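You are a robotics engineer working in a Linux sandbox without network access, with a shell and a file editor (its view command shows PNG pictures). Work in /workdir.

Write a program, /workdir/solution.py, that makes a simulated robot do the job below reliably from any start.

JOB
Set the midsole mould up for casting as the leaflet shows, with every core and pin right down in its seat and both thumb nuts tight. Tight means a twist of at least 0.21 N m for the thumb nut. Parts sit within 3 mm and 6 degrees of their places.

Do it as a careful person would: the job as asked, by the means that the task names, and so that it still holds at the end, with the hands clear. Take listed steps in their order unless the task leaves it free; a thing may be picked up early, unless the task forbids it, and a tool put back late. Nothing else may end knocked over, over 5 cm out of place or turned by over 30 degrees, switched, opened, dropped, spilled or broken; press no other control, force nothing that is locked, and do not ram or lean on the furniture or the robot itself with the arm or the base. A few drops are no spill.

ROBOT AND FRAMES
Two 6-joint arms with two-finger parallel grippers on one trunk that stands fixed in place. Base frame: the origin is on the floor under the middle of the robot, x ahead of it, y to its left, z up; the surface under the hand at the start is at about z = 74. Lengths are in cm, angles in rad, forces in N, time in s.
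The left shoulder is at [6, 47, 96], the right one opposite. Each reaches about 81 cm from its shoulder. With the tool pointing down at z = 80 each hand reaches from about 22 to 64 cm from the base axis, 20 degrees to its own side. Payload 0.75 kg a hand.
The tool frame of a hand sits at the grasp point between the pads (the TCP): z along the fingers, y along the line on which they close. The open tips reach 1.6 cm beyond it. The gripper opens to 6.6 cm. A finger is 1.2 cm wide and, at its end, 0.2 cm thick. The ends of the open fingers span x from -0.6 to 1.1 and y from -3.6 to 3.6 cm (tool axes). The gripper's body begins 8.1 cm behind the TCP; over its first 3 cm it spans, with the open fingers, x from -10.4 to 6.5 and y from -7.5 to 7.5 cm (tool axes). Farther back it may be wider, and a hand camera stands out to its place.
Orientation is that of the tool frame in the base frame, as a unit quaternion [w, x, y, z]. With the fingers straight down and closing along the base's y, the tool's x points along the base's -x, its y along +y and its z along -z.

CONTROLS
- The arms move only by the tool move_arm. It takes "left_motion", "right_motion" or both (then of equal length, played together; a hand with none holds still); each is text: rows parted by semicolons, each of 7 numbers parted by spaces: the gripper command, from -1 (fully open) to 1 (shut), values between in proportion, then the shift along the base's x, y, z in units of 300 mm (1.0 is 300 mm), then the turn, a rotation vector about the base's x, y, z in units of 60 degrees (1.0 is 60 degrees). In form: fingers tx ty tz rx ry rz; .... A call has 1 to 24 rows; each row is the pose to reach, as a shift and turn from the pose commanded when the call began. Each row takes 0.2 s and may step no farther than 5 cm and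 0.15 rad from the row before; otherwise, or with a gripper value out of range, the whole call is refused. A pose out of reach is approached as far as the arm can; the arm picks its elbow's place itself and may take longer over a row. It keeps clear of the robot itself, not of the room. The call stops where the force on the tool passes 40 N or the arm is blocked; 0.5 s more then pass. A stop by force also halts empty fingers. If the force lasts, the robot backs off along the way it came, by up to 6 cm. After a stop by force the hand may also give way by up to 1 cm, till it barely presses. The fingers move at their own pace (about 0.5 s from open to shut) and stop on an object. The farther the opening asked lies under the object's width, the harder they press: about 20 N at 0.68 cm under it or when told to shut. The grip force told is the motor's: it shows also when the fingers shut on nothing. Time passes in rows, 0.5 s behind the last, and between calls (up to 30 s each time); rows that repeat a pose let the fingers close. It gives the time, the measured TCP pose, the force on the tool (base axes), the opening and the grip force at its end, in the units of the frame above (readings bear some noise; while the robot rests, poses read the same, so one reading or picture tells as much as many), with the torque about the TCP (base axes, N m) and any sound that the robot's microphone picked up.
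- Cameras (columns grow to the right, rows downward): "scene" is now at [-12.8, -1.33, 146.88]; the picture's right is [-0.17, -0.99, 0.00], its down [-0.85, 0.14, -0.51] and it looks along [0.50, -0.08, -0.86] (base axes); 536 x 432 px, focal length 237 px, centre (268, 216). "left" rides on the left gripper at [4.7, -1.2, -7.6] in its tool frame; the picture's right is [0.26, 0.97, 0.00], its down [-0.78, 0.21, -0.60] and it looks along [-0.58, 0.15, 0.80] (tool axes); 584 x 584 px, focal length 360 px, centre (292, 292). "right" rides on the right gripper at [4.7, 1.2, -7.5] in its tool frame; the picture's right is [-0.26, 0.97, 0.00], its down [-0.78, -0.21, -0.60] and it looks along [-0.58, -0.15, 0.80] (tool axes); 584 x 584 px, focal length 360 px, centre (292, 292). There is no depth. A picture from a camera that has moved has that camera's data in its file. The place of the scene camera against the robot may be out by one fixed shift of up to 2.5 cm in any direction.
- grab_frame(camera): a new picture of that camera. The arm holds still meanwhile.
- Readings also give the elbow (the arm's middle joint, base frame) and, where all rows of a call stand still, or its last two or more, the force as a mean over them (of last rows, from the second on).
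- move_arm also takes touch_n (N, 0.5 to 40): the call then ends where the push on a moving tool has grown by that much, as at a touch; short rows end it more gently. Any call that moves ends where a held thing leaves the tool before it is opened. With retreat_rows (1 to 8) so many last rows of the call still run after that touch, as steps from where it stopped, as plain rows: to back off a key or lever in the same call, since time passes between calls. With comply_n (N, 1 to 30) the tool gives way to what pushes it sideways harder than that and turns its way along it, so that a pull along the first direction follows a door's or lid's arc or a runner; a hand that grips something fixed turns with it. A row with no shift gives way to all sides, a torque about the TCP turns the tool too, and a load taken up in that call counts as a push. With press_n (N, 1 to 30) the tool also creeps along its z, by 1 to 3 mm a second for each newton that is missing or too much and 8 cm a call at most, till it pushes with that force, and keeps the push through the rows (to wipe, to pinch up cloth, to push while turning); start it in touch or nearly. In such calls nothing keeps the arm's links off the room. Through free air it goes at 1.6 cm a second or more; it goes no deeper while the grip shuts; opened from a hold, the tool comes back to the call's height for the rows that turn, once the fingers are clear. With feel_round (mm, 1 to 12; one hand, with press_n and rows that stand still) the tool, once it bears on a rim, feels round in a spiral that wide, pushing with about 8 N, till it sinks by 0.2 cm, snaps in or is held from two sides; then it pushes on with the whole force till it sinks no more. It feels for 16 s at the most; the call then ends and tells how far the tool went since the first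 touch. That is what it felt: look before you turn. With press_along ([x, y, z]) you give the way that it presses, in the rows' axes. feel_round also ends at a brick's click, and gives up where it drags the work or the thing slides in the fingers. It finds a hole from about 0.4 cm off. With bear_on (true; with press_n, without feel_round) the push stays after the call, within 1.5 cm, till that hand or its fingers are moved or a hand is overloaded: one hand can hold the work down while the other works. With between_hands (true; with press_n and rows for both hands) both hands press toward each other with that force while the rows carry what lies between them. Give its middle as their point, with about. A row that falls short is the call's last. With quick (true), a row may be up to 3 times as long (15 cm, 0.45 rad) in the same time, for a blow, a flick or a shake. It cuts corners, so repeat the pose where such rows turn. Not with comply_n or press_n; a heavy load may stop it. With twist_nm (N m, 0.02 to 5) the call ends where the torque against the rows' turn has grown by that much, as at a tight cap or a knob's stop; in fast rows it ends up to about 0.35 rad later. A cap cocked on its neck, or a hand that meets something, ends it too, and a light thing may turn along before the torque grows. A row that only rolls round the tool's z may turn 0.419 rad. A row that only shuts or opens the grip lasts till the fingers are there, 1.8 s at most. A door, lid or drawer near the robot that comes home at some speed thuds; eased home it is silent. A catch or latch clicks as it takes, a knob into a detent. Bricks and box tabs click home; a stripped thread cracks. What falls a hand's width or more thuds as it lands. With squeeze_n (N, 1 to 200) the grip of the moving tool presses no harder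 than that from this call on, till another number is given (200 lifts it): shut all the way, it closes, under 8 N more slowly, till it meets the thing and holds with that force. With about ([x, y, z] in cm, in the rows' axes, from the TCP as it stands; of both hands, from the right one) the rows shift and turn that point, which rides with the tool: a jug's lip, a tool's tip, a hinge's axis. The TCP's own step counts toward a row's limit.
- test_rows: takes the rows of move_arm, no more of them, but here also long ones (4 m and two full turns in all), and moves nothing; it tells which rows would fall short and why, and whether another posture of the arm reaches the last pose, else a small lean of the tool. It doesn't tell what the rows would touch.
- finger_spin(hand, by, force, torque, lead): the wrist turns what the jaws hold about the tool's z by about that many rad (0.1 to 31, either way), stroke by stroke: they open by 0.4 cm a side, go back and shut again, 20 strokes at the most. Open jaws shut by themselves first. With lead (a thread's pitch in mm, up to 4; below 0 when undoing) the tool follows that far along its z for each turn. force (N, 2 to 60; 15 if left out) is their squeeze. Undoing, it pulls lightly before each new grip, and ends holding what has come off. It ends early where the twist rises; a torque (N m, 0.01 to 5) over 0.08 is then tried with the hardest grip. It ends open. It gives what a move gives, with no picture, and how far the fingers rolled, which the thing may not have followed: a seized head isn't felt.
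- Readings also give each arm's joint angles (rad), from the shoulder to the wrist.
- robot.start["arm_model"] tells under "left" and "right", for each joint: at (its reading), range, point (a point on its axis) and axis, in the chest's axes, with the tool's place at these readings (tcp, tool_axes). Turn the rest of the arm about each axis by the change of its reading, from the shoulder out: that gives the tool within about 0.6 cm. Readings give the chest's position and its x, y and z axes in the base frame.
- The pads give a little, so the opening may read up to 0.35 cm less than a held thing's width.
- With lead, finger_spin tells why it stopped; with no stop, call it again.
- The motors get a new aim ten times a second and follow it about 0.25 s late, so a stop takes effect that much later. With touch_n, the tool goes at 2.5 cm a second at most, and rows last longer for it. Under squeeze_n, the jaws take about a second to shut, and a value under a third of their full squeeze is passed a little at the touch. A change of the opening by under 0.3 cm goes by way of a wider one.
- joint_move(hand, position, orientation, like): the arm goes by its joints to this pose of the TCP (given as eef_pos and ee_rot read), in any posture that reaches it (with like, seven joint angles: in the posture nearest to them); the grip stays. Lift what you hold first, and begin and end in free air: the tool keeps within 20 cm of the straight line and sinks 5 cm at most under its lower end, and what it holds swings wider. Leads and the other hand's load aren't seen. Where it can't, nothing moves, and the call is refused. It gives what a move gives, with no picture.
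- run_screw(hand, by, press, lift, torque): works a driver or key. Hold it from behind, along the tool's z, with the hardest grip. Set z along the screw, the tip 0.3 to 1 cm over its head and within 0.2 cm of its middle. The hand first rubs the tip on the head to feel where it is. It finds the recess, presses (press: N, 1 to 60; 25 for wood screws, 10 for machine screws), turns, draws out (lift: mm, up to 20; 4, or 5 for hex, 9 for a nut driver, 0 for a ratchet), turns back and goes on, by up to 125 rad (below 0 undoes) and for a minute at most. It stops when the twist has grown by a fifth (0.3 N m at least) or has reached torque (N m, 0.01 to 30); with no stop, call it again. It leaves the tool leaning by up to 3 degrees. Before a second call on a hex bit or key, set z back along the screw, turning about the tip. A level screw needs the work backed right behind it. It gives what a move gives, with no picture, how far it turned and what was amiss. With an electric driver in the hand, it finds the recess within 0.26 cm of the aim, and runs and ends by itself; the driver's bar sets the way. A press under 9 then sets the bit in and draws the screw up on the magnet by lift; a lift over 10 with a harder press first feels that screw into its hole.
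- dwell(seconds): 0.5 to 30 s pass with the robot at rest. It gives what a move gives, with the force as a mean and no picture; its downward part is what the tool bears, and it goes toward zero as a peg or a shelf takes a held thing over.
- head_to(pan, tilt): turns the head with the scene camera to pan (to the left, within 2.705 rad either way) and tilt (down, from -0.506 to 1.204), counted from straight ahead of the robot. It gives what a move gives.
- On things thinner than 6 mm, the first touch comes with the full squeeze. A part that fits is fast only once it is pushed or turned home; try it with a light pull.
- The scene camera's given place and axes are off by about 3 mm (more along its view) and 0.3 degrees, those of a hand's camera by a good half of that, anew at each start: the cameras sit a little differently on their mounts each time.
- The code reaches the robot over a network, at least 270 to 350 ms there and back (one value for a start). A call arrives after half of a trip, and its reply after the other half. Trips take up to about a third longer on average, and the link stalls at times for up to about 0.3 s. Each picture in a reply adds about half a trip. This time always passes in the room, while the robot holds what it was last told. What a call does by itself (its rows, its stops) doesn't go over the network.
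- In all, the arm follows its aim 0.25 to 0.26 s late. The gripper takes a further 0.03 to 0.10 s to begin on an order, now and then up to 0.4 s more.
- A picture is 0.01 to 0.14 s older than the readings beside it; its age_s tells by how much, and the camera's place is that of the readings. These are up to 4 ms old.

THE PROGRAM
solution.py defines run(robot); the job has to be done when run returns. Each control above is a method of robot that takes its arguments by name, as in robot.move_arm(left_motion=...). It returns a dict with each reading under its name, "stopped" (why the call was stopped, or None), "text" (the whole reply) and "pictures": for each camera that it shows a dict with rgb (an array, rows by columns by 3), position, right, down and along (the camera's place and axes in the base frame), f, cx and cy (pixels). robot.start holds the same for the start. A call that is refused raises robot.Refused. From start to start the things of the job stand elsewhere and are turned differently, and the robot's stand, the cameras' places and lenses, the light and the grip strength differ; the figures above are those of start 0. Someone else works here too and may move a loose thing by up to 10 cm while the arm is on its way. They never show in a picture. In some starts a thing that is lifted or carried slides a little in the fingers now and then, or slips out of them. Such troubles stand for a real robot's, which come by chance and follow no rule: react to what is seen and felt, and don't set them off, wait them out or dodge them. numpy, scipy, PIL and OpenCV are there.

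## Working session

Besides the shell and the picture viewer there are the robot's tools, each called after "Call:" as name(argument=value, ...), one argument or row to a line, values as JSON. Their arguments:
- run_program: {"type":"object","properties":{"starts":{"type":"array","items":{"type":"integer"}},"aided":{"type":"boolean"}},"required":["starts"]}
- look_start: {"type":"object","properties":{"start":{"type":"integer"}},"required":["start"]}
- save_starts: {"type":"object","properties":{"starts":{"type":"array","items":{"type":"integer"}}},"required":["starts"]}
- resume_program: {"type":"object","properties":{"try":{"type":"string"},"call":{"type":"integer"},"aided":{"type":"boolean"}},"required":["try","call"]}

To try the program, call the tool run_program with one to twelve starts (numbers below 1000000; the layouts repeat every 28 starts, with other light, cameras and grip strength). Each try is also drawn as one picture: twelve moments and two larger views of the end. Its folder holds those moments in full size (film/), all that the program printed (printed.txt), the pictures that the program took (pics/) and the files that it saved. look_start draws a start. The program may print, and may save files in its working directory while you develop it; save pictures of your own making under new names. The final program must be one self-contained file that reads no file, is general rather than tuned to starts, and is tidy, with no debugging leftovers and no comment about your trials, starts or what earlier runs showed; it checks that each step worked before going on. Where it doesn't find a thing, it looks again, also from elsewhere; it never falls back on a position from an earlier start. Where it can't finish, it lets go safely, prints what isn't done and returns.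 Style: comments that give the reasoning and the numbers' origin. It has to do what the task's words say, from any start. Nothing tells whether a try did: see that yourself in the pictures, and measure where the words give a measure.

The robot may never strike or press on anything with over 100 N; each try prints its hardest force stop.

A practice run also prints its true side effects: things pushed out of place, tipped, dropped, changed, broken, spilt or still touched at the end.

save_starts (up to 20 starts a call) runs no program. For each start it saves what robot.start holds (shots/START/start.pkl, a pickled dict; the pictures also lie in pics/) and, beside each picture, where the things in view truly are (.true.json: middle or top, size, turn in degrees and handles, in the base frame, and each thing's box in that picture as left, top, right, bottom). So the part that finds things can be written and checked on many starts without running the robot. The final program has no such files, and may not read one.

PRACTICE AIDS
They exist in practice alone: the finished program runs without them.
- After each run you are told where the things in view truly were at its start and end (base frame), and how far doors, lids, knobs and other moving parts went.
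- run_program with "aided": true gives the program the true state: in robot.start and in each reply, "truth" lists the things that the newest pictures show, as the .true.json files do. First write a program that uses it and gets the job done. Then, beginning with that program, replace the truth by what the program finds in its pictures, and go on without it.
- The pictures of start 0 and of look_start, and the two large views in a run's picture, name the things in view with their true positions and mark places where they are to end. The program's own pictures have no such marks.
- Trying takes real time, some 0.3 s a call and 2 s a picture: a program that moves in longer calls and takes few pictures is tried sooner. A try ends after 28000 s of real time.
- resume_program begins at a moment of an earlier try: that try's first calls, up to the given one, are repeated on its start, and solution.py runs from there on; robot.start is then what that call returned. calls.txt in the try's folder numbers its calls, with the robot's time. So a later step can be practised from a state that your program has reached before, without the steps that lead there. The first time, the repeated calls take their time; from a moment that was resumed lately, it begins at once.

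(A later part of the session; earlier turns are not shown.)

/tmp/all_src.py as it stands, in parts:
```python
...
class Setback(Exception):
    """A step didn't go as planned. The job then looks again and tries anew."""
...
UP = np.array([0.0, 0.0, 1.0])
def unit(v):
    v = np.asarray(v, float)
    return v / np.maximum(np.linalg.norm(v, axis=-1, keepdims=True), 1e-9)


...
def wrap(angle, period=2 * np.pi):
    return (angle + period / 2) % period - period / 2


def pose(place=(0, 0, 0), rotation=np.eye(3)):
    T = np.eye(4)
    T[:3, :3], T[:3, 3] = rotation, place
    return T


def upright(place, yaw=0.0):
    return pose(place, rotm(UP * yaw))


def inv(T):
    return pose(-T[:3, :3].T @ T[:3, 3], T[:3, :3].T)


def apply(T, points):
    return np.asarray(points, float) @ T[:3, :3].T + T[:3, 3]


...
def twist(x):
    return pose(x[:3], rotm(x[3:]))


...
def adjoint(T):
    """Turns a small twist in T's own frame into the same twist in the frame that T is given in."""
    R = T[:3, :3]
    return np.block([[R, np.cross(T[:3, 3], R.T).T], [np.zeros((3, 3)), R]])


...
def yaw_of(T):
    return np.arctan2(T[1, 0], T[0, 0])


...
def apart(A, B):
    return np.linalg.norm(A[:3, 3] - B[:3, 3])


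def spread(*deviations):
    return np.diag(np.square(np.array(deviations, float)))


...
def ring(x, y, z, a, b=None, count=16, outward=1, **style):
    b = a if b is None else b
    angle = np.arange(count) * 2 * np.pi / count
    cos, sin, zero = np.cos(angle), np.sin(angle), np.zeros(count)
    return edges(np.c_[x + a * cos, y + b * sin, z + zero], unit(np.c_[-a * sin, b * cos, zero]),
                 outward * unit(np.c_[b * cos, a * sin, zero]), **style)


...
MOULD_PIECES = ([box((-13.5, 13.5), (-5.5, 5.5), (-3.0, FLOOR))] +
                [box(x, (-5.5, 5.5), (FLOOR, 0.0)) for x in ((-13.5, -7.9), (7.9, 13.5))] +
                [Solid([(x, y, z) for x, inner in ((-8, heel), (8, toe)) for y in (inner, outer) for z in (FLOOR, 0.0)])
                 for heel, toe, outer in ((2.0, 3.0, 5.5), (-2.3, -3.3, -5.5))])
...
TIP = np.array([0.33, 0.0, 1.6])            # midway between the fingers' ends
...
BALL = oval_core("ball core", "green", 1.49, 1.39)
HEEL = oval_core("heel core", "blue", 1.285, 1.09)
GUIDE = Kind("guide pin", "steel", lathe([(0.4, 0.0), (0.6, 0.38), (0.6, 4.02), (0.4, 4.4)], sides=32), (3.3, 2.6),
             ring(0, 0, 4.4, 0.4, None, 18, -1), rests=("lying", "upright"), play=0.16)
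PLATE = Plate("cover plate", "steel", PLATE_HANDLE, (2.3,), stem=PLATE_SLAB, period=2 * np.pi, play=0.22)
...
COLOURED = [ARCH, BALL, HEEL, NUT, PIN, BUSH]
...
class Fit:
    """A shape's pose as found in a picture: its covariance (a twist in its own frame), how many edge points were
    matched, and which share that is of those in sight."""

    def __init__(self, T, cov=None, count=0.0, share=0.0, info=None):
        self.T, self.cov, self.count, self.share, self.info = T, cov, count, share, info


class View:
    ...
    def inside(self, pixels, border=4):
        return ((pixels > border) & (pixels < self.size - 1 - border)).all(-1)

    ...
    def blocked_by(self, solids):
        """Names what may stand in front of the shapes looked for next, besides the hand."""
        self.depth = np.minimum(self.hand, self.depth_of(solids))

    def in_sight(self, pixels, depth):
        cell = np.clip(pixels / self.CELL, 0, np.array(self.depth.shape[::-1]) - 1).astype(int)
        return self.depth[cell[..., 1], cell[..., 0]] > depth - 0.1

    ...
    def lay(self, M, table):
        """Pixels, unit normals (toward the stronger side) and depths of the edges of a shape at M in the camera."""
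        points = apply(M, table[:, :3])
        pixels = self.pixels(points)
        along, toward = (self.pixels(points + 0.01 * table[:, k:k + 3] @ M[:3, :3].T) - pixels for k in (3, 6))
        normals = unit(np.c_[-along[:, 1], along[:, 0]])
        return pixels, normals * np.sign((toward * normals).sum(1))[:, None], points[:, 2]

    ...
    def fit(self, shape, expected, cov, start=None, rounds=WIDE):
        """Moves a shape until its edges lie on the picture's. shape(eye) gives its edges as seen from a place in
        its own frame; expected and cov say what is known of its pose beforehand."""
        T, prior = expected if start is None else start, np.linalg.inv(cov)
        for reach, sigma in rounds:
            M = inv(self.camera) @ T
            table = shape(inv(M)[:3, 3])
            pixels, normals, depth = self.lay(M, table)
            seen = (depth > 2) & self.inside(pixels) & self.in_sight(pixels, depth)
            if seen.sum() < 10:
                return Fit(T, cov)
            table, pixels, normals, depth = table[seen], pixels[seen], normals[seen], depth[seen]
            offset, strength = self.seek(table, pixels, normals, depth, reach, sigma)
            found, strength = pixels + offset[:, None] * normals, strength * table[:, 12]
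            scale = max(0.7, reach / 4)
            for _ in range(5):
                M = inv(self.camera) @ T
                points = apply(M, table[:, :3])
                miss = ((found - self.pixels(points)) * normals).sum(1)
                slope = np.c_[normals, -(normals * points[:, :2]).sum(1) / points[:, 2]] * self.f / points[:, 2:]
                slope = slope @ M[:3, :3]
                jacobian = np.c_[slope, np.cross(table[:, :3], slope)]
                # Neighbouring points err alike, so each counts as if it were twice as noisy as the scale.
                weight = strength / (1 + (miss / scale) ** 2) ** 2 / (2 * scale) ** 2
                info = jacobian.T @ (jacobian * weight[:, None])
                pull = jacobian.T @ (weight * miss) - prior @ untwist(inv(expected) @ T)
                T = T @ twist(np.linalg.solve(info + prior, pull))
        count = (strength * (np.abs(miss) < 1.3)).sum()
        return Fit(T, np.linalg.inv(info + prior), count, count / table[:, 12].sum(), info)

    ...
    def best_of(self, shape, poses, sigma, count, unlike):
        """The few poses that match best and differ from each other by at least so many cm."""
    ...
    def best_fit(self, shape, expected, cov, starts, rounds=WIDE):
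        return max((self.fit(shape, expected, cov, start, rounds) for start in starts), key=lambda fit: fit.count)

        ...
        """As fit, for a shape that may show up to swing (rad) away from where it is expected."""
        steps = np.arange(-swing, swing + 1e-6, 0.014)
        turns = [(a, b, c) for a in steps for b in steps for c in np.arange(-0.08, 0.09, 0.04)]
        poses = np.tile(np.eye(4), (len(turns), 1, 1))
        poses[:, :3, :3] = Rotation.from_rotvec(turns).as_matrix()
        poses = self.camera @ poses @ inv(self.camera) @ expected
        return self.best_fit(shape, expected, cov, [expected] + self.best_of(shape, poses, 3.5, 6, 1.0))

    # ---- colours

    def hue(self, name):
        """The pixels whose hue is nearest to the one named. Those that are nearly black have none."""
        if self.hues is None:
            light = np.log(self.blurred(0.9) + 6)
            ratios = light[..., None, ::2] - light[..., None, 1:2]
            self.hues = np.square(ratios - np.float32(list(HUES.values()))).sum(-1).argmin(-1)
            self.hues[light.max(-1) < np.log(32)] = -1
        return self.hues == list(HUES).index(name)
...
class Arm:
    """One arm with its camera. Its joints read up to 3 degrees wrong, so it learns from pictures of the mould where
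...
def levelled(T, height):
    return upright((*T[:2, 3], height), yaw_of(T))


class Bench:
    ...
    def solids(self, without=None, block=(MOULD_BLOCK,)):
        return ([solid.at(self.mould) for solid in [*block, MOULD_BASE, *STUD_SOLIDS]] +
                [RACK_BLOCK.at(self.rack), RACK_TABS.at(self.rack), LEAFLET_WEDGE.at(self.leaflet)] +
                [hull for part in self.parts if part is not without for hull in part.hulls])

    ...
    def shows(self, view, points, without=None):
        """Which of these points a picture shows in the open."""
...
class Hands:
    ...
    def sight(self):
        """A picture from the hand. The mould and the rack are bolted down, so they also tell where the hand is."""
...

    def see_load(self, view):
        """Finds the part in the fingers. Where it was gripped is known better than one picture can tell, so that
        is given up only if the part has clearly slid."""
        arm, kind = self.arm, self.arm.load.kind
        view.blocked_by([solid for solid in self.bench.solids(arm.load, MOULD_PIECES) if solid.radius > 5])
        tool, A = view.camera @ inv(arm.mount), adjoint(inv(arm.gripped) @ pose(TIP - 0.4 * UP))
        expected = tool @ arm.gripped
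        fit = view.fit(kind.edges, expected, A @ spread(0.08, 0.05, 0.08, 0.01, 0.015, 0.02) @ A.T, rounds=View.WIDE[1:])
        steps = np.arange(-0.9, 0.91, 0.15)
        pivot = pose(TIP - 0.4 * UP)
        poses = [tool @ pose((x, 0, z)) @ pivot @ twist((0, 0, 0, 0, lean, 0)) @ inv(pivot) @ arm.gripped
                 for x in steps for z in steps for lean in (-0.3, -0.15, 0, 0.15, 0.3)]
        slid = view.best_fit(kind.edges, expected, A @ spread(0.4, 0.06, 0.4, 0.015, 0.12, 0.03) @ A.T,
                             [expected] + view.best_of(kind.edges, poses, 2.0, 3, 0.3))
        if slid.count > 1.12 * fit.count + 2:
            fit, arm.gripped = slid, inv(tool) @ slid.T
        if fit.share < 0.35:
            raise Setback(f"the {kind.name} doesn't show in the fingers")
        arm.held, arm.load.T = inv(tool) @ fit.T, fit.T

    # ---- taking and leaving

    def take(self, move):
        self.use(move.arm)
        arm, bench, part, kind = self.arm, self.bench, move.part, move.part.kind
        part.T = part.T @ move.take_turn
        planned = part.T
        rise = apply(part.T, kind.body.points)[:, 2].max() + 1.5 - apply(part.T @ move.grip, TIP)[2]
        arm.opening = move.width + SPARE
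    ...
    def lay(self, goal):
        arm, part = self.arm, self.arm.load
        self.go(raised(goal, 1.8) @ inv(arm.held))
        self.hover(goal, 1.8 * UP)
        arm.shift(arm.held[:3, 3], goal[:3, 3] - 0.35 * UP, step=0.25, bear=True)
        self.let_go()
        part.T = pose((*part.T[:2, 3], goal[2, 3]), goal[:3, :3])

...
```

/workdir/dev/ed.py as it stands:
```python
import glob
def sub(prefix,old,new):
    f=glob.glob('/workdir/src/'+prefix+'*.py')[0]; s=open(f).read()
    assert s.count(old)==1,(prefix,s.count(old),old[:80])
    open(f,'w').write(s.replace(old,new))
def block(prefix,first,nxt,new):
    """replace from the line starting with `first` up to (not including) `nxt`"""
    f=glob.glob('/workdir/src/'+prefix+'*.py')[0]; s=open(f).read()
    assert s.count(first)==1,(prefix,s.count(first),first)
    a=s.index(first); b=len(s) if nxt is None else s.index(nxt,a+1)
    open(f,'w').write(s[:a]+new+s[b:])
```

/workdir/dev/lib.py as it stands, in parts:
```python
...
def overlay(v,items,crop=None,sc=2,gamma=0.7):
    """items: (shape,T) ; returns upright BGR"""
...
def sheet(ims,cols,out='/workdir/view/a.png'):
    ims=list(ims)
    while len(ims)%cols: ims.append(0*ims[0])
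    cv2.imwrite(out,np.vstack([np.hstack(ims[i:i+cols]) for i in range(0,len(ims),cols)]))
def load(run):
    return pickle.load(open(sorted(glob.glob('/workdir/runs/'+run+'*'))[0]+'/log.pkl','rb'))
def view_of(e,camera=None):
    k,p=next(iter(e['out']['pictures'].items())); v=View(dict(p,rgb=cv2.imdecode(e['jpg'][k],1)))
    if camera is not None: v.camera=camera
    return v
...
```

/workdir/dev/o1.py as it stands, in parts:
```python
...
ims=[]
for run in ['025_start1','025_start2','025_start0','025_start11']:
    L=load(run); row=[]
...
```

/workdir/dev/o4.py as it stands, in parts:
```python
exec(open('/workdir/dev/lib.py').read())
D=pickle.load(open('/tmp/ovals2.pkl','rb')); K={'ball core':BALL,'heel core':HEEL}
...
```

```bash
cd /workdir; for r in 0 1 2 3 11; do echo "== $r"; grep -E "SLID|SETBACK" runs/025_start$r/trace.txt | cut -c1-150; done; grep -E "TAKE|load|sink|SETB|push|circle" runs/025_start3/trace.txt | sed -n '22,60p' | cut -c1-170
```

```text
== 0
  26     0    load 0.89/32 SLID vs grip [ 1.2 -0.4  1.3] lean 0.8 yaw 90.3 TRUE [48.2, -6.0, 78.4] y-90 t1
 102     0    load 0.75/44 SLID vs grip [ 4.1 -0.1  4.1] lean 1.6 yaw 75.7 TRUE [51.1, -43.7, 80.1] y-90 t0
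 122     0    load 0.67/31 SLID vs grip [ 2.5 -0.   4.9] lean 1.5 yaw 44.2 TRUE [51.2, -39.9, 80.2] y-90 t2
 147     0    load 0.87/32 SLID vs grip [ 1.6  0.1 -1.4] lean 1.6 yaw 33.5 TRUE [46.9, -43.7, 80.2] y-90 t1
 749     0    load 0.97/62 SLID vs grip [-1.1 -0.4  2. ] lean 2.1 yaw 81.5 TRUE [40.3, -30.7, 77.4] y-110 t2
== 1
  91     0    load 0.92/40 SLID vs grip [ 1.5  0.1 -2.5] lean 1.5 yaw 72.4 TRUE [51.3, -43.7, 80.1] y-90 t1
 106     0    load 0.62/39 SLID vs grip [ 4.6 -0.1  6.7] lean 0.3 yaw 45.4 TRUE [52.4, 0.9, 81.3] y-121 t3
 125     0    load 0.85/32 SLID vs grip [ 2.3 -0.  -2.2] lean 2.0 yaw 44.7 TRUE [51.3, -40.0, 80.2] y-90 t1
 165     0 SETBACK in take : the cover plate isn't where it was
 586  1397 SETBACK in send : stopped in row 3 (right hand): the force on the tool passed its limit at 40 N (the readings are from after the stop); the
 702     0    load 0.94/28 SLID vs grip [-0.4 -0.  -1.4] lean 1.6 yaw 67.9 TRUE [45.9, -7.8, 81.3] y-62 t1
 749     0    load 0.93/63 SLID vs grip [-1.3 -0.2  2.4] lean 3.7 yaw 126.9 TRUE [30.3, -37.1, 77.5] y133 t2
 764     0    load 0.90/62 SLID vs grip [ 5.5  0.1 -3.4] lean 19.2 yaw -1.0 TRUE [48.4, -13.5, 81.0] y10 t20
== 2
  23     0    load 0.93/40 SLID vs grip [-1.2 -0.1  0.9] lean 1.1 yaw 90.6 TRUE [48.0, -5.8, 78.4] y-89 t1
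 590  1408 SETBACK in send : stopped in row 3 (right hand): the force on the tool passed its limit at 45 N (the readings are from after the stop); the
 615  1456 SETBACK in send : stopped in row 3 (right hand): the force on the tool passed its limit at 41 N (the readings are from after the stop); the
 741     0    load 0.83/26 SLID vs grip [-0.6  0.2 -1.1] lean 0.7 yaw 67.6 TRUE [46.2, -7.8, 81.3] y-42 t1
 762     0    load 0.93/29 SLID vs grip [-0.   0.2 -0.7] lean 1.1 yaw 45.2 TRUE [46.0, -11.7, 81.4] y-66 t1
 780     0    load 0.95/62 SLID vs grip [-1.8 -0.3  2. ] lean 0.6 yaw 42.4 TRUE [35.1, -17.3, 77.4] y50 t2
== 3
  61     0    load 0.80/44 SLID vs grip [-0.5 -0.1 -0.4] lean 0.7 yaw 90.7 TRUE [48.1, -10.1, 78.7] y-87 t1
 118     0    load 0.84/51 SLID vs grip [-0.1  0.   0.6] lean 4.4 yaw 90.9 TRUE [48.6, -1.8, 79.6] y91 t4
 132     0 SETBACK in take : the guide pin isn't where it was
 136     0 SETBACK in take : the guide pin isn't where it was
 145     0    load 0.77/34 SLID vs grip [-4.1 -1.   3.7] lean 8.2 yaw 81.5 TRUE [46.9, -43.6, 80.3] y-89 t1
 148     0    load 0.59/32 SLID vs grip [4.3 0.7 4.3] lean 1.1 yaw 44.7 TRUE [52.0, 0.1, 81.1] y-126 t10
 382     0 SETBACK in find : no guide pin is to be found
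== 11
  23     0    load 0.94/31 SLID vs grip [-1.2 -0.2  1.4] lean 1.7 yaw -63.2 TRUE [41.5, -35.3, 76.9] y-63 t1
  83     0 SETBACK in study : the heel core isn't where it was
 143     0    load 0.95/47 SLID vs grip [-3.1  0.1  4.9] lean 5.3 yaw 44.2 TRUE [62.2, 0.8, 79.8] y-121 t7
 143     0 SETBACK in follow : the way leads out of reach
 218     0    load 0.76/29 SLID vs grip [-0.4  0.2  4. ] lean 6.1 yaw 34.1 TRUE [54.1, -15.4, 80.8] y128 t1
 292   675 SETBACK in tighten : there is no room to turn the thumb nut
 100   231    circle [0.7 0.6 3.1] goal z 76.58 F [5.9 5.5 0.8] w 2.05 TRUE [48.4, -2.0, 78.1] y91 t2
 101   235    circle [ 1.  -0.   3.5] goal z 76.58 F [ 2.5  1.7 -0.2] w 2.05 TRUE [48.4, -2.0, 78.1] y91 t2
 102   240    circle [1.1 0.5 2.6] goal z 76.58 F [-1.5 -1.5 -2.8] w 2.05 TRUE [48.4, -1.9, 78.0] y90 t4
 102   240   sink heel core False 5
 104     0    load 0.84/51  vs grip [ 0.5 -0.  -0. ] lean 0.3 yaw 90.6 TRUE [48.6, -1.9, 79.4] y90 t4
 110   252    push [-0.   1.6  3.7] goal z 76.77 F [ 4.   4.6 -0.6] w 2.05 TRUE [48.4, -1.8, 78.3] y90 t5
 111   256    circle [-0.1  0.5  4. ] goal z 76.72 F [-4.1 -3.2 -1.2] w 2.05 TRUE [48.3, -2.0, 78.3] y90 t4
 112   261    circle [0.5 1.3 4.9] goal z 76.72 F [-2.3 -3.3  2.7] w 2.05 TRUE [48.4, -1.9, 78.3] y90 t5
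 113   265    circle [0.4 1.8 4.2] goal z 76.72 F [ 5.7  4.8 -1.7] w 2.05 TRUE [48.4, -1.8, 78.3] y90 t5
 114   270    circle [-0.5  0.1  3.2] goal z 76.72 F [ 7.2  6.4 -3.9] w 2.05 TRUE [48.3, -2.0, 78.2] y90 t4
 114   270   sink heel core False 5
 116     0    load 0.83/50  vs grip [0.5 0.  0.1] lean 1.5 yaw 90.6 TRUE [48.5, -1.9, 79.4] y90 t4
 118     0    load 0.84/51 SLID vs grip [-0.1  0.   0.6] lean 4.4 yaw 90.9 TRUE [48.6, -1.8, 79.6] y91 t4
 120     0    load 0.86/52  vs grip [ 0.  -0.   0.1] lean 0.4 yaw 90.1 TRUE [48.3, -1.9, 79.3] y90 t1
 125   285    push [0.7 0.8 1.3] goal z 76.76 F [4.3 3.3 0.4] w 2.05 TRUE [48.5, -1.9, 78.1] y90 t1
 126   287    push [ 0.9  0.9 -0.5] goal z 76.44 F [5.5 5.3 0.5] w 2.05 TRUE [48.4, -1.9, 77.6] y90 t1
 126   287   sink heel core True 2
 129     0 TAKE guide pin right cost 0.9 tilt0.52 az1.38 st0.4 | tilt0.52 az0.79 st0.1 tip [0.4 0.  2.6] 
 132     0 SETBACK in take : the guide pin isn't where it was
 134   304 TAKE guide pin right cost 0.9 tilt0.52 az0.98 st0.4 | tilt0.52 az0.79 st0.1 tip [0.4 0.  2.6] 
 136     0 SETBACK in take : the guide pin isn't where it was
 138   313 TAKE guide pin right cost 1.0 tilt0.52 az1.38 st0.4 | tilt0.52 az0.79 st0.1 tip [0.4 0.  2.6] 
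 145     0    load 0.77/34 SLID vs grip [-4.1 -1.   3.7] lean 8.2 yaw 81.5 TRUE [46.9, -43.6, 80.3] y-89 t1
 148     0    load 0.59/32 SLID vs grip [4.3 0.7 4.3] lean 1.1 yaw 44.7 TRUE [52.0, 0.1, 81.1] y-126 t10
 154   347    push [ 0.7  0.6 -1.2] goal z 77.59 F [ 0.2 -0.3  0.1] w 1.06 TRUE [52.4, 0.8, 80.7] y-126 t9
 155   349    push [-0.6 -0.7 -1.6] goal z 77.02 F [-2.7 -3.   0. ] w 1.06 TRUE [52.3, 0.6, 80.1] y-126 t10
 156   351    push [ 3.2  3.5 13.3] goal z 76.41 F [ 2.8  3.  -0.9] w 1.06 TRUE [52.6, 1.0, 81.0] y-126 t9
 157   356    circle [ 3.3  2.5 10.1] goal z 76.56 F [-3.3 -4.5 -0.4] w 1.04 TRUE [52.6, 0.9, 80.9] y-126 t8
 158   361    circle [ 1.5  0.6 -0.6] goal z 76.56 F [ 6.1  4.7 -1.8] w 1.04 TRUE [52.4, 0.8, 79.8] y-127 t7
 159   363    push [1.4 1.4 3.3] goal z 76.04 F [ 5.3  4.3 -3.4] w 1.04 TRUE [52.5, 0.9, 79.7] y-127 t6
 160   367    circle [1.8 1.1 4.2] goal z 76.08 F [ 5.9  7.2 -2.2] w 1.04 TRUE [52.4, 0.8, 79.8] y-127 t5
 161   371    circle [2.2 1.5 3.4] goal z 76.08 F [ 8.8 10.1 -0.4] w 1.04 TRUE [52.4, 0.8, 79.7] y-127 t4
 162   376    circle [2.  1.1 0.8] goal z 76.08 F [ 1.8  3.2 -4.3] w 1.04 TRUE [52.4, 0.7, 79.5] y-127 t1
 162   376   sink guide pin True 9
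 382     0 SETBACK in find : no guide pin is to be found
```

```bash
cd /workdir; cat > dev/g3.py <<'E'
exec(open('/workdir/dev/lib.py').read())
ims=[]
for run,ns in (('025_start0',(102,122,147)),('025_start1',(91,106,125)),('025_start3',(145,148))):
    L=load(run)
    for n in ns:
        e=L[n]; v=view_of(e,np.eye(4)); v.hand=v.depth=e['depth'].astype(np.float32)
        T=[T for w,T in e['fits'] if w=='guide pin'][-1]
        im=overlay(v,[(GUIDE.edges,T)],crop=480,sc=2); cv2.putText(im,run[-1]+' %d'%n,(3,14),0,0.5,(0,255,255)); ims.append(im)
sheet(ims,4)
E
python3 dev/g3.py
```

```text
(no output)
```

View /workdir/view/a.png

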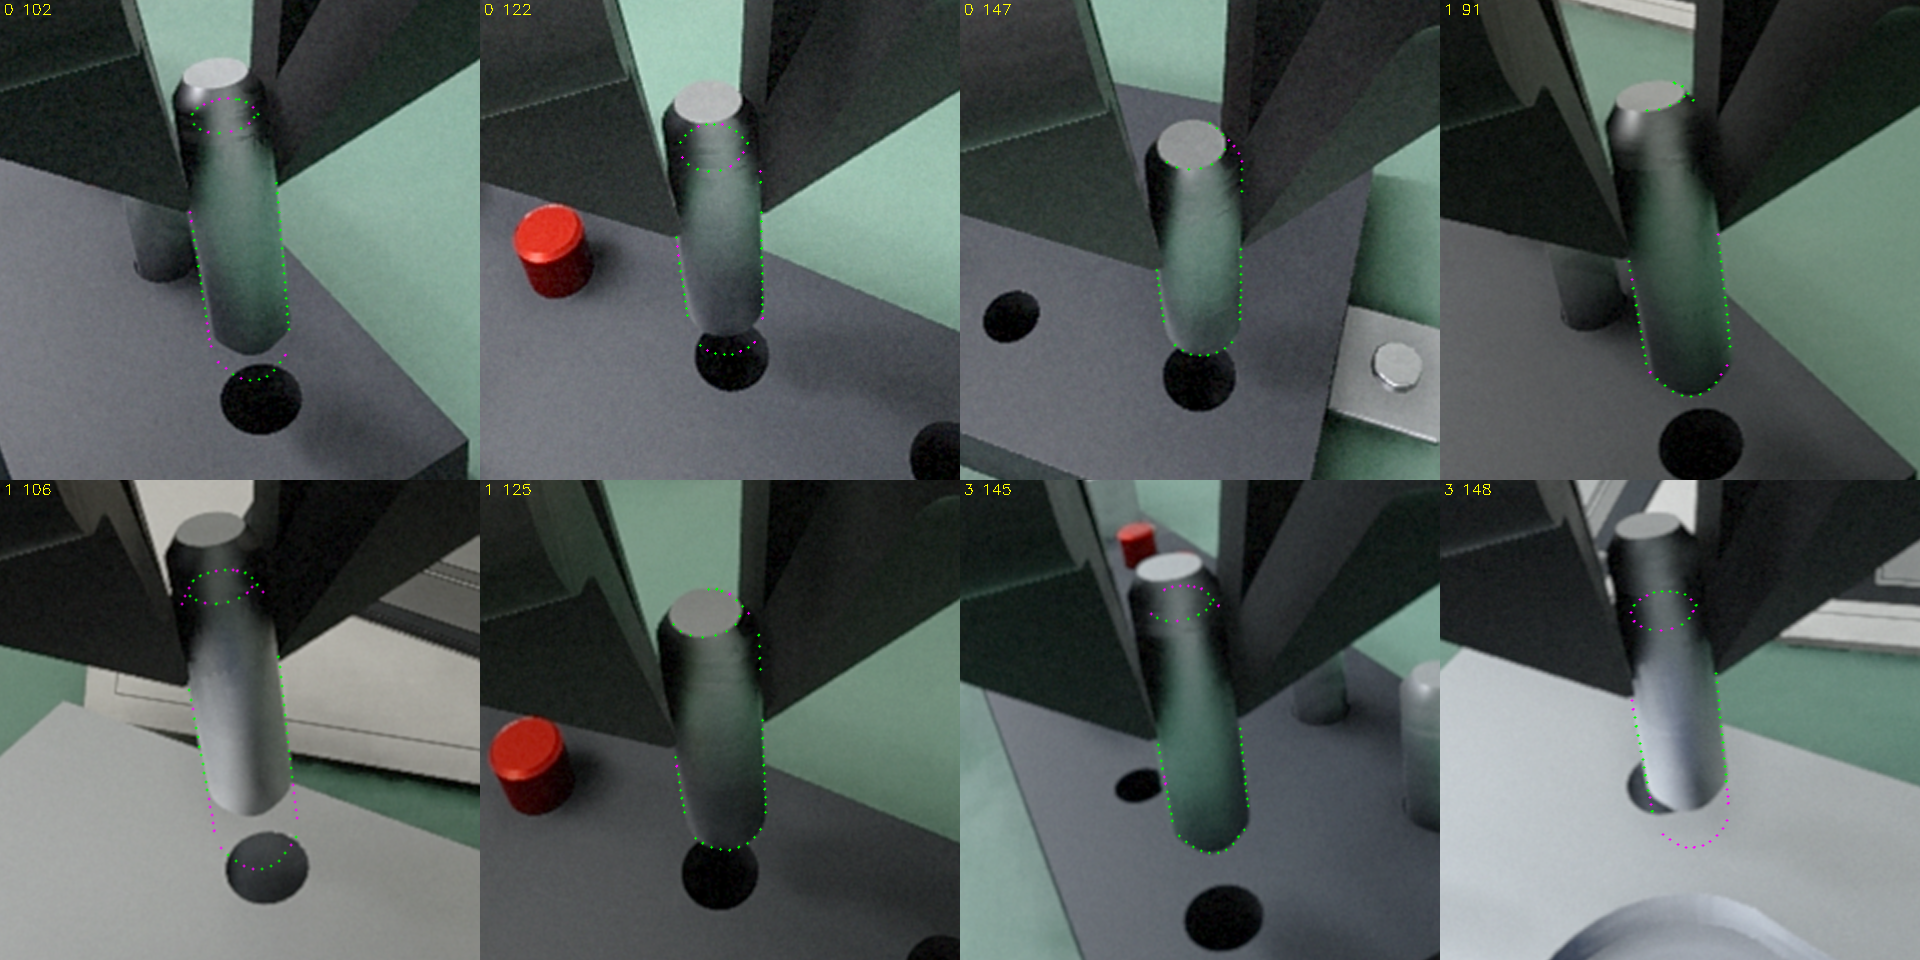

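```bash
cd /workdir; cat > /tmp/e1.py <<'E'
exec(open('/workdir/dev/ed.py').read())
sub('30','''    """A shape's pose as found in a picture: its covariance (a twist in its own frame), how many edge points were
    matched, and which share that is of those in sight."""

    def __init__(self, T, cov=None, count=0.0, share=0.0, info=None):
        self.T, self.cov, self.count, self.share, self.info = T, cov, count, share, info
''','''    """A shape's pose as found in a picture, with its covariance (a twist in its own frame), how many edge points
    were matched, and how many were in sight. Those in sight but not matched speak against it."""

    def __init__(self, T, cov, count=0.0, in_sight=0.0, info=None):
        self.T, self.cov, self.count, self.in_sight, self.info = T, cov, count, in_sight, info
        self.share = count / max(in_sight, 1.0)
        self.score = count - 0.5 * (in_sight - count)
''')
sub('30','count, count / table[:, 12].sum(), info)','count, table[:, 12].sum(), info)')
sub('30','for start in starts), key=lambda fit: fit.count)','for start in starts), key=lambda fit: fit.score)')
sub('25','''ring(0, 0, 4.4, 0.4, None, 18, -1), rests=("lying", "upright"), play=0.16)''',
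'''ring(0, 0, 4.4, 0.4, None, 18, -1), marks=ring(0, 0, 4.4, 0.4, None, 24, -1), rests=("lying", "upright"),
             play=0.16)''')
block('70','    def see_load(self, view):','    # ---- taking and leaving','''    def see_load(self, view):
        arm, kind = self.arm, self.arm.load.kind
        view.blocked_by([solid for solid in self.bench.solids(arm.load, MOULD_PIECES) if solid.radius > 5])
        tool = view.camera @ inv(arm.mount)
        fit, slid = view.in_fingers(kind, tool, arm.gripped)
        if fit.share < 0.35:
            raise Setback(f"the {kind.name} doesn't show in the fingers")
        arm.held, arm.load.T = inv(tool) @ fit.T, fit.T
        if slid:
            arm.gripped = arm.held

''')
sub('30','''    # ---- colours
''','''    def in_fingers(self, kind, tool, gripped):
        """Fits the part in the fingers, and tells whether it has slid between the pads. Where it was gripped is
        known better than one picture can tell, so that is given up only for a clearly better fit."""
        pivot = pose(TIP - 0.4 * UP)
        expected, A = tool @ gripped, adjoint(inv(gripped) @ pivot)
        fit = self.fit(kind.edges, expected, A @ spread(0.08, 0.05, 0.08, 0.01, 0.015, 0.02) @ A.T, rounds=self.WIDE[1:])
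        steps = np.arange(-0.96, 1.0, 0.12)
        shifts = np.array([pose((x, 0, z)) for x in steps for z in steps])
        leans = np.array([pivot @ twist((0, 0, 0, 0, lean, 0)) @ inv(pivot) for lean in np.arange(-0.48, 0.5, 0.12)])
        poses = (tool @ shifts[:, None] @ leans @ gripped).reshape(-1, 4, 4)
        slid = self.best_fit(kind.edges, expected, A @ spread(0.4, 0.06, 0.4, 0.015, 0.15, 0.03) @ A.T,
                             [expected] + self.best_of(kind.edges, poses, 3.0, 4, 0.25))
        return (slid, True) if slid.score > fit.score + 0.15 * fit.count + 2 else (fit, False)

    def oval_yaw(self, kind, T):
        """The turn of an upright oval core; None if too little of it shows. Its length and width differ by only a
        millimetre, and its walls mirror the bench, so this goes by the rim of its top face alone. The rim is found
        in linear light, where blur doesn't shift it, and not where the chamfer shows under 3 px wide."""
        light = cv2.GaussianBlur((self.rgb / 255) ** 2.2, (0, 0), 0.6)
        table = ring(0, 0, kind.height, *kind.rim[:, :2].max(0), 120)
        offsets, rows = np.arange(-3.5, 3.51, 0.25), np.arange(len(table))
        for reach in (2.0, 1.5, 1.2):
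            M, rim = inv(self.camera) @ T, table[:, :3]
            pixels, normals, depth = self.lay(M, table)

            def shown(shift):
                return ((self.pixels(apply(M, rim + shift)) - pixels) * normals).sum(1)

            track, beside = pixels[:, None] + offsets[:, None] * normals[:, None], normals[:, None, ::-1] * (-1, 1)
            profile = sum(cv2.remap(light, np.float32(track + k * beside), None, cv2.INTER_CUBIC) for k in (-1, 0, 1)) / 3
            step = profile[:, 20:25].mean(1) - profile[:, 4:9].mean(1)
            rise = ((profile[:, 2:] - profile[:, :-2]) * unit(step)[:, None]).sum(-1)
            best = np.clip((rise * (np.abs(offsets[1:-1]) <= reach)).argmax(1), 1, len(offsets) - 4)
            before, top, after = (rise[rows, best + k] for k in (-1, 0, 1))
            miss = offsets[best + 1] + 0.25 * np.clip(0.5 * (before - after) / np.minimum(before - 2 * top + after, -1e-9),
                                                      -0.5, 0.5)
            contrast = np.linalg.norm(step, axis=1) / (profile.mean((1, 2)) + 0.006)
            chamfer, seen = shown(0.11 * table[:, 6:9] - 0.23 * UP), self.inside(pixels) & self.in_sight(pixels, depth)
            if seen.mean() < 0.85:
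                return None
            strength = (seen * (top >= np.maximum(before, after)) * contrast ** 2 / (contrast ** 2 + 1.5) *
                        np.where((chamfer < 0) | (chamfer > 3), 1.0, 0.03))
            # The unknowns: shifts in x and y, the turn, the size, and a slight stretch along the line of sight.
            flat, ahead = rim * (1, 1, 0), unit(inv(M)[:3, 3] * (1, 1, 0))
            motions = [*np.eye(3)[:2], np.cross(UP, flat), flat, np.outer(flat @ ahead, ahead)]
            jacobian, x = np.column_stack([100 * shown(0.01 * motion) for motion in motions]), np.zeros(5)
            for _ in range(6):
                weight = 4 * strength / (1 + ((miss - jacobian @ x) / 0.35) ** 2)
                info = jacobian.T @ (jacobian * weight[:, None]) + np.linalg.inv(spread(0.3, 0.3, 1.0, 0.02, 0.002))
                x = np.linalg.solve(info, jacobian.T @ (weight * miss))
            T = T @ upright((x[0], x[1], 0), x[2])
            table[:, :2] *= 1 + x[3]
        return yaw_of(T)

    # ---- colours
''')
E
python3 /tmp/e1.py; cat > dev/o6.py <<'E'
exec(open('/workdir/dev/lib.py').read())
D=pickle.load(open('/tmp/ovals2.pkl','rb')); K={'ball core':BALL,'heel core':HEEL}
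D8=[d for d in D if abs(d['slant']-0.8)<0.15]
for d in D8:
    v=d['v']; v.rgb=v.rgb.astype(np.float32); v.depth=v.hand
    y=v.oval_yaw(K[d['kind']],levelled(d['T'],d['T'][2,3])); d['e']=np.nan if y is None else np.degrees(wrap(y-d['yaw'],np.pi))
for kind in K:
  for tag in ('bench','seat'):
    E=[[d['e'] for d in D8 if d['kind']==kind and d['tag']==tag and d['run']==run] for run in sorted({d['run'] for d in D8})]
    print(kind,tag,'single %.1f'%np.sqrt(np.nanmean(np.square(sum(E,[])))),'medians',np.round([np.nanmedian(e) for e in E if e],1))
E
python3 dev/o6.py
cat > dev/g4.py <<'E'
exec(open('/workdir/dev/lib.py').read())
import time
rng=np.random.default_rng(0); K={k.name:k for k in COLOURED+[GUIDE]}; ims=[]
for run in ('025_start0','025_start1','025_start3','025_start11'):
    L=load(run); tr=open(glob.glob('/workdir/runs/'+run)[0]+'/trace.txt').read().split('\n')
    r=type('R',(),{})(); r.start=dict(L[0]['out']); r.start['pictures']={k:dict(p,rgb=cv2.imdecode(L[0]['jpg'][k],1)) for k,p in r.start['pictures'].items()}
    for l in tr:
        if '   load ' not in l: continue
        n=int(l.split()[0]); e=L[n]; w,T=e['fits'][-1]
        if w not in sys.argv[1:]: continue
        v=view_of(e,np.eye(4)); v.hand=v.depth=e['depth'].astype(np.float32); side=next(iter(e['jpg'])); tool=inv(Arm(r,side).given_mount)
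        pv=pose(TIP-0.4*UP); out=[]; t=time.time()
        for k in range(5):
            g=pose(rng.uniform(-.4,.4,3)*[1,0,1])@pv@twist((0,0,0,0,rng.uniform(-.15,.15),0))@inv(pv)@inv(tool)@T
            f,s=v.in_fingers(K[w],tool,g); out.append(f)
        b=max(out,key=lambda f:f.score)
        print(run[-2:],n,w,'%.2f/%d'%(b.share,b.count),'foot dev',np.round([10*apart(f.T,b.T) for f in out],1),'vs old %.1f'%(10*apart(T,b.T)),'%.2fs'%((time.time()-t)/5))
        if 10*apart(T,b.T)>1.5: ims.append(overlay(v,[(K[w].edges,b.T)],crop=400,sc=2))
if ims: sheet(ims[:15],5)
E
python3 dev/g4.py "guide pin"
```

```text
ball core bench single 1.8 medians [-0.8  0.1 -0.6 -0.6  1.7 -0.2  0.4 -1.2  0.5 -0.2  0.1]
ball core seat single 1.7 medians [-1.4  0.   0.6 -0.2 -0.6  0.2 -0.3  0.8  0.   1.  -0.4]
heel core bench single 1.6 medians [ 0.2  0.5  0.1  0.1  0.5 -1.  -0.2 -2.6  2.1  0.7 -0. ]
heel core seat single 1.6 medians [-0.4 -0.3 -0.4 -0.  -1.1 -1.3 -0.6 -1.3  2.5  2.3 -0.2]
t0 102 guide pin 0.62/52 foot dev [4.3 3.1 2.5 0.  3.9] vs old 3.9 0.23s
t0 105 guide pin 0.71/58 foot dev [0.  3.3 1.2 4.2 3.5] vs old 2.1 0.23s
t0 107 guide pin 0.72/59 foot dev [0.  4.3 2.  0.5 3.6] vs old 1.9 0.20s
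t0 122 guide pin 0.91/41 foot dev [ 3.1  0.  14.3  6.7 14.6] vs old 6.6 0.19s
t0 125 guide pin 0.65/48 foot dev [0.7 3.  0.  3.7 2.8] vs old 5.1 0.21s
t0 147 guide pin 0.91/46 foot dev [0.2 1.9 0.  0.2 3.5] vs old 0.2 0.31s
t0 150 guide pin 0.88/46 foot dev [3.4 0.8 0.5 0.  4.8] vs old 0.4 0.20s
t1 91 guide pin 0.92/52 foot dev [5.3 4.8 0.  2.  6.2] vs old 0.6 0.21s
t1 94 guide pin 0.91/51 foot dev [3.3 0.5 2.7 0.  3.3] vs old 0.1 0.22s
t1 96 guide pin 0.89/48 foot dev [0.  3.1 0.1 0.8 9.3] vs old 0.5 0.21s
t1 106 guide pin 0.59/54 foot dev [ 8.5  1.   8.  12.1  0. ] vs old 7.9 0.20s
t1 125 guide pin 0.83/52 foot dev [1.1 6.9 0.  0.7 8.1] vs old 0.8 0.19s
t1 128 guide pin 0.78/48 foot dev [0.  2.2 0.2 5.5 2.2] vs old 0.2 0.20s
t1 148 guide pin 0.87/47 foot dev [0.  0.1 0.4 0.7 4.6] vs old 1.2 0.22s
t1 151 guide pin 0.85/45 foot dev [0.  1.6 0.5 0.4 0.4] vs old 0.8 0.22s
t3 145 guide pin 0.73/43 foot dev [0.  3.  2.7 2.1 0.4] vs old 0.5 0.23s
t3 148 guide pin 0.55/42 foot dev [6.2 1.8 0.  6.  1.7] vs old 0.3 0.30s
11 128 guide pin 0.86/70 foot dev [0.2 0.  0.2 0.9 0. ] vs old 0.1 0.32s
11 131 guide pin 0.87/71 foot dev [0.  0.1 8.5 1.3 0.1] vs old 0.1 0.26s
11 133 guide pin 0.87/70 foot dev [0.  0.2 3.9 7.6 0.2] vs old 0.2 0.29s
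11 143 guide pin 0.89/71 foot dev [ 0.3  0.3  0.  11.5  3.3] vs old 0.7 0.34s
11 147 guide pin 0.99/78 foot dev [0.1 0.1 0.1 4.8 0. ] vs old 0.1 0.36s
11 149 guide pin 0.99/78 foot dev [4.3 0.  0.  0.1 0.2] vs old 0.2 0.37s
11 159 guide pin 0.94/60 foot dev [0.1 0.7 0.  0.  0.8] vs old 0.4 0.26s
11 162 guide pin 0.90/60 foot dev [0.  1.4 0.3 0.  0. ] vs old 0.1 0.22s
11 164 guide pin 0.88/57 foot dev [0.2 1.2 3.5 4.1 0. ] vs old 0.1 0.33s
11 192 guide pin 0.95/58 foot dev [2.  0.5 4.2 0.  0.3] vs old 0.1 0.23s
11 195 guide pin 0.98/58 foot dev [3.  0.  0.9 0.3 6.6] vs old 0.6 0.25s
11 216 guide pin 0.82/34 foot dev [0.4 1.3 0.9 0.  0.9] vs old 0.8 0.20s
11 218 guide pin 0.65/38 foot dev [3.7 1.7 3.6 0.  1.4] vs old 2.7 0.18s
11 220 guide pin 0.71/46 foot dev [1.8 0.  2.3 1.3 1.1] vs old 0.8 0.23s
```

View /workdir/view/a.png

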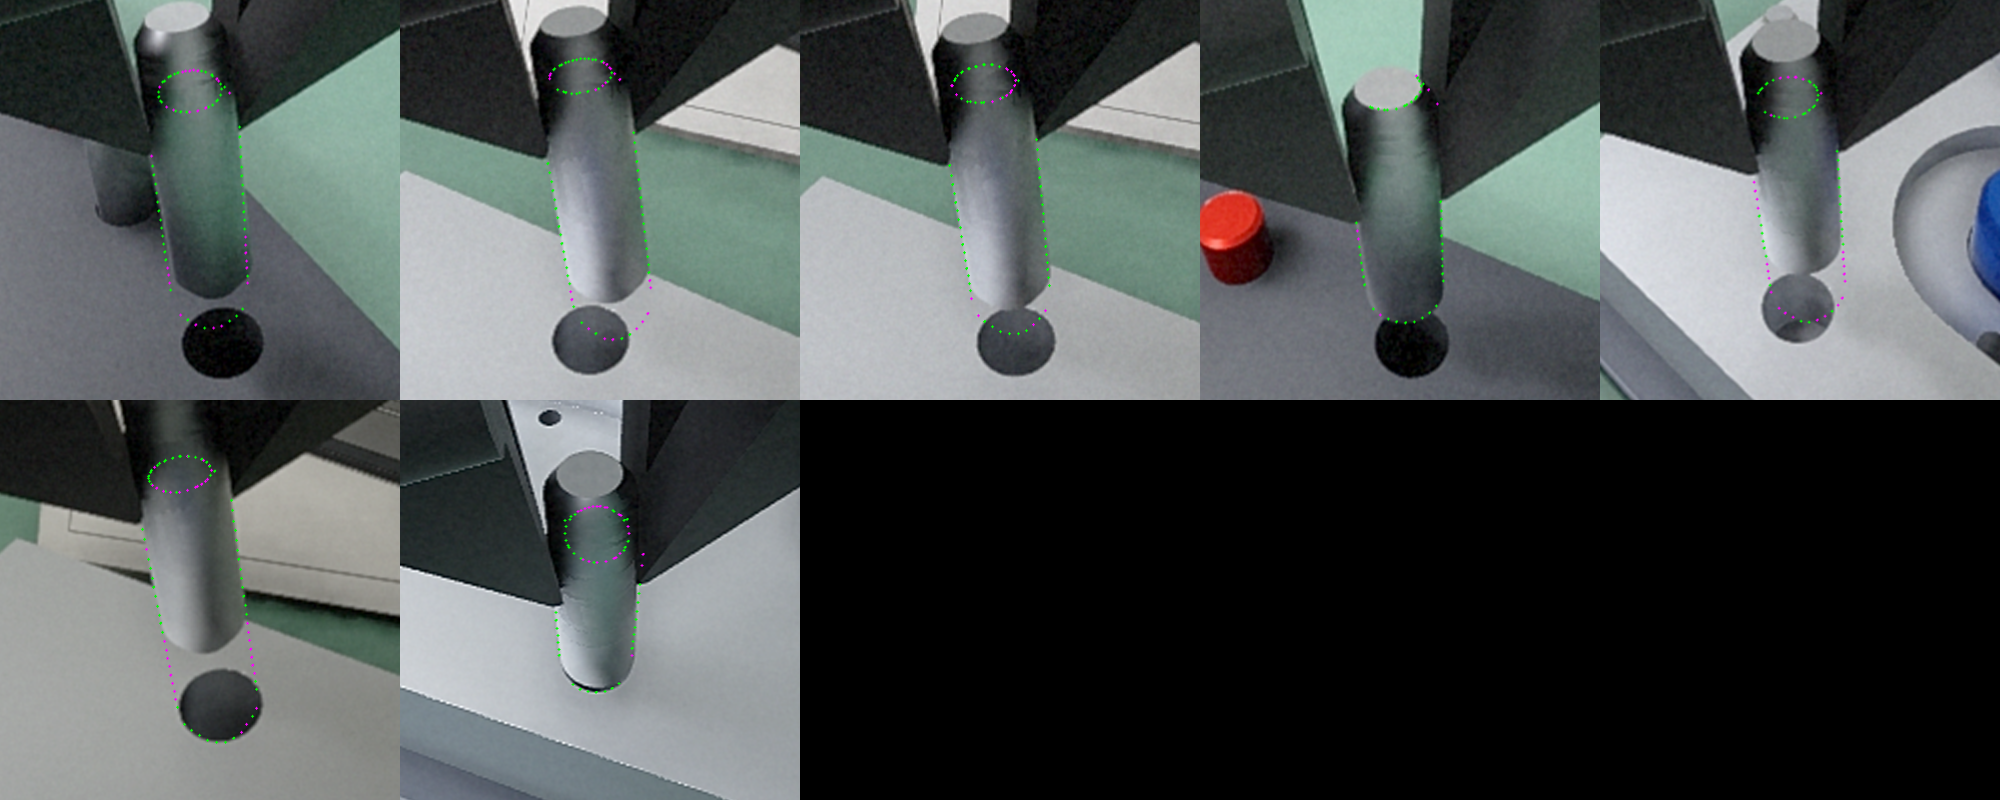

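```bash
cd /workdir; cat > dev/g5.py <<'E'
exec(open('/workdir/dev/lib.py').read())
ims=[]
for run,n in (('025_start0',122),('025_start0',105),('025_start0',26),('025_start1',702),('025_start1',749),('025_start3',61)):
    L=load(run); e=L[n]; v=view_of(e,np.eye(4)); d=cv2.resize(e['depth'].astype(np.float32),(585,585),interpolation=cv2.INTER_NEAREST)[:584,:584]
    im=np.uint8(255*(v.rgb[...,::-1]/255)**0.45).copy()
    for lev,col in ((6,(0,0,255)),(8,(0,255,255)),(50,(255,0,0))):
        cs,_=cv2.findContours((d<lev).astype(np.uint8),cv2.RETR_LIST,cv2.CHAIN_APPROX_NONE); cv2.drawContours(im,cs,-1,col,1)
    ims.append(im[::-1,::-1])
sheet(ims,3)
E
python3 dev/g5.py
```

```text
(no output)
```

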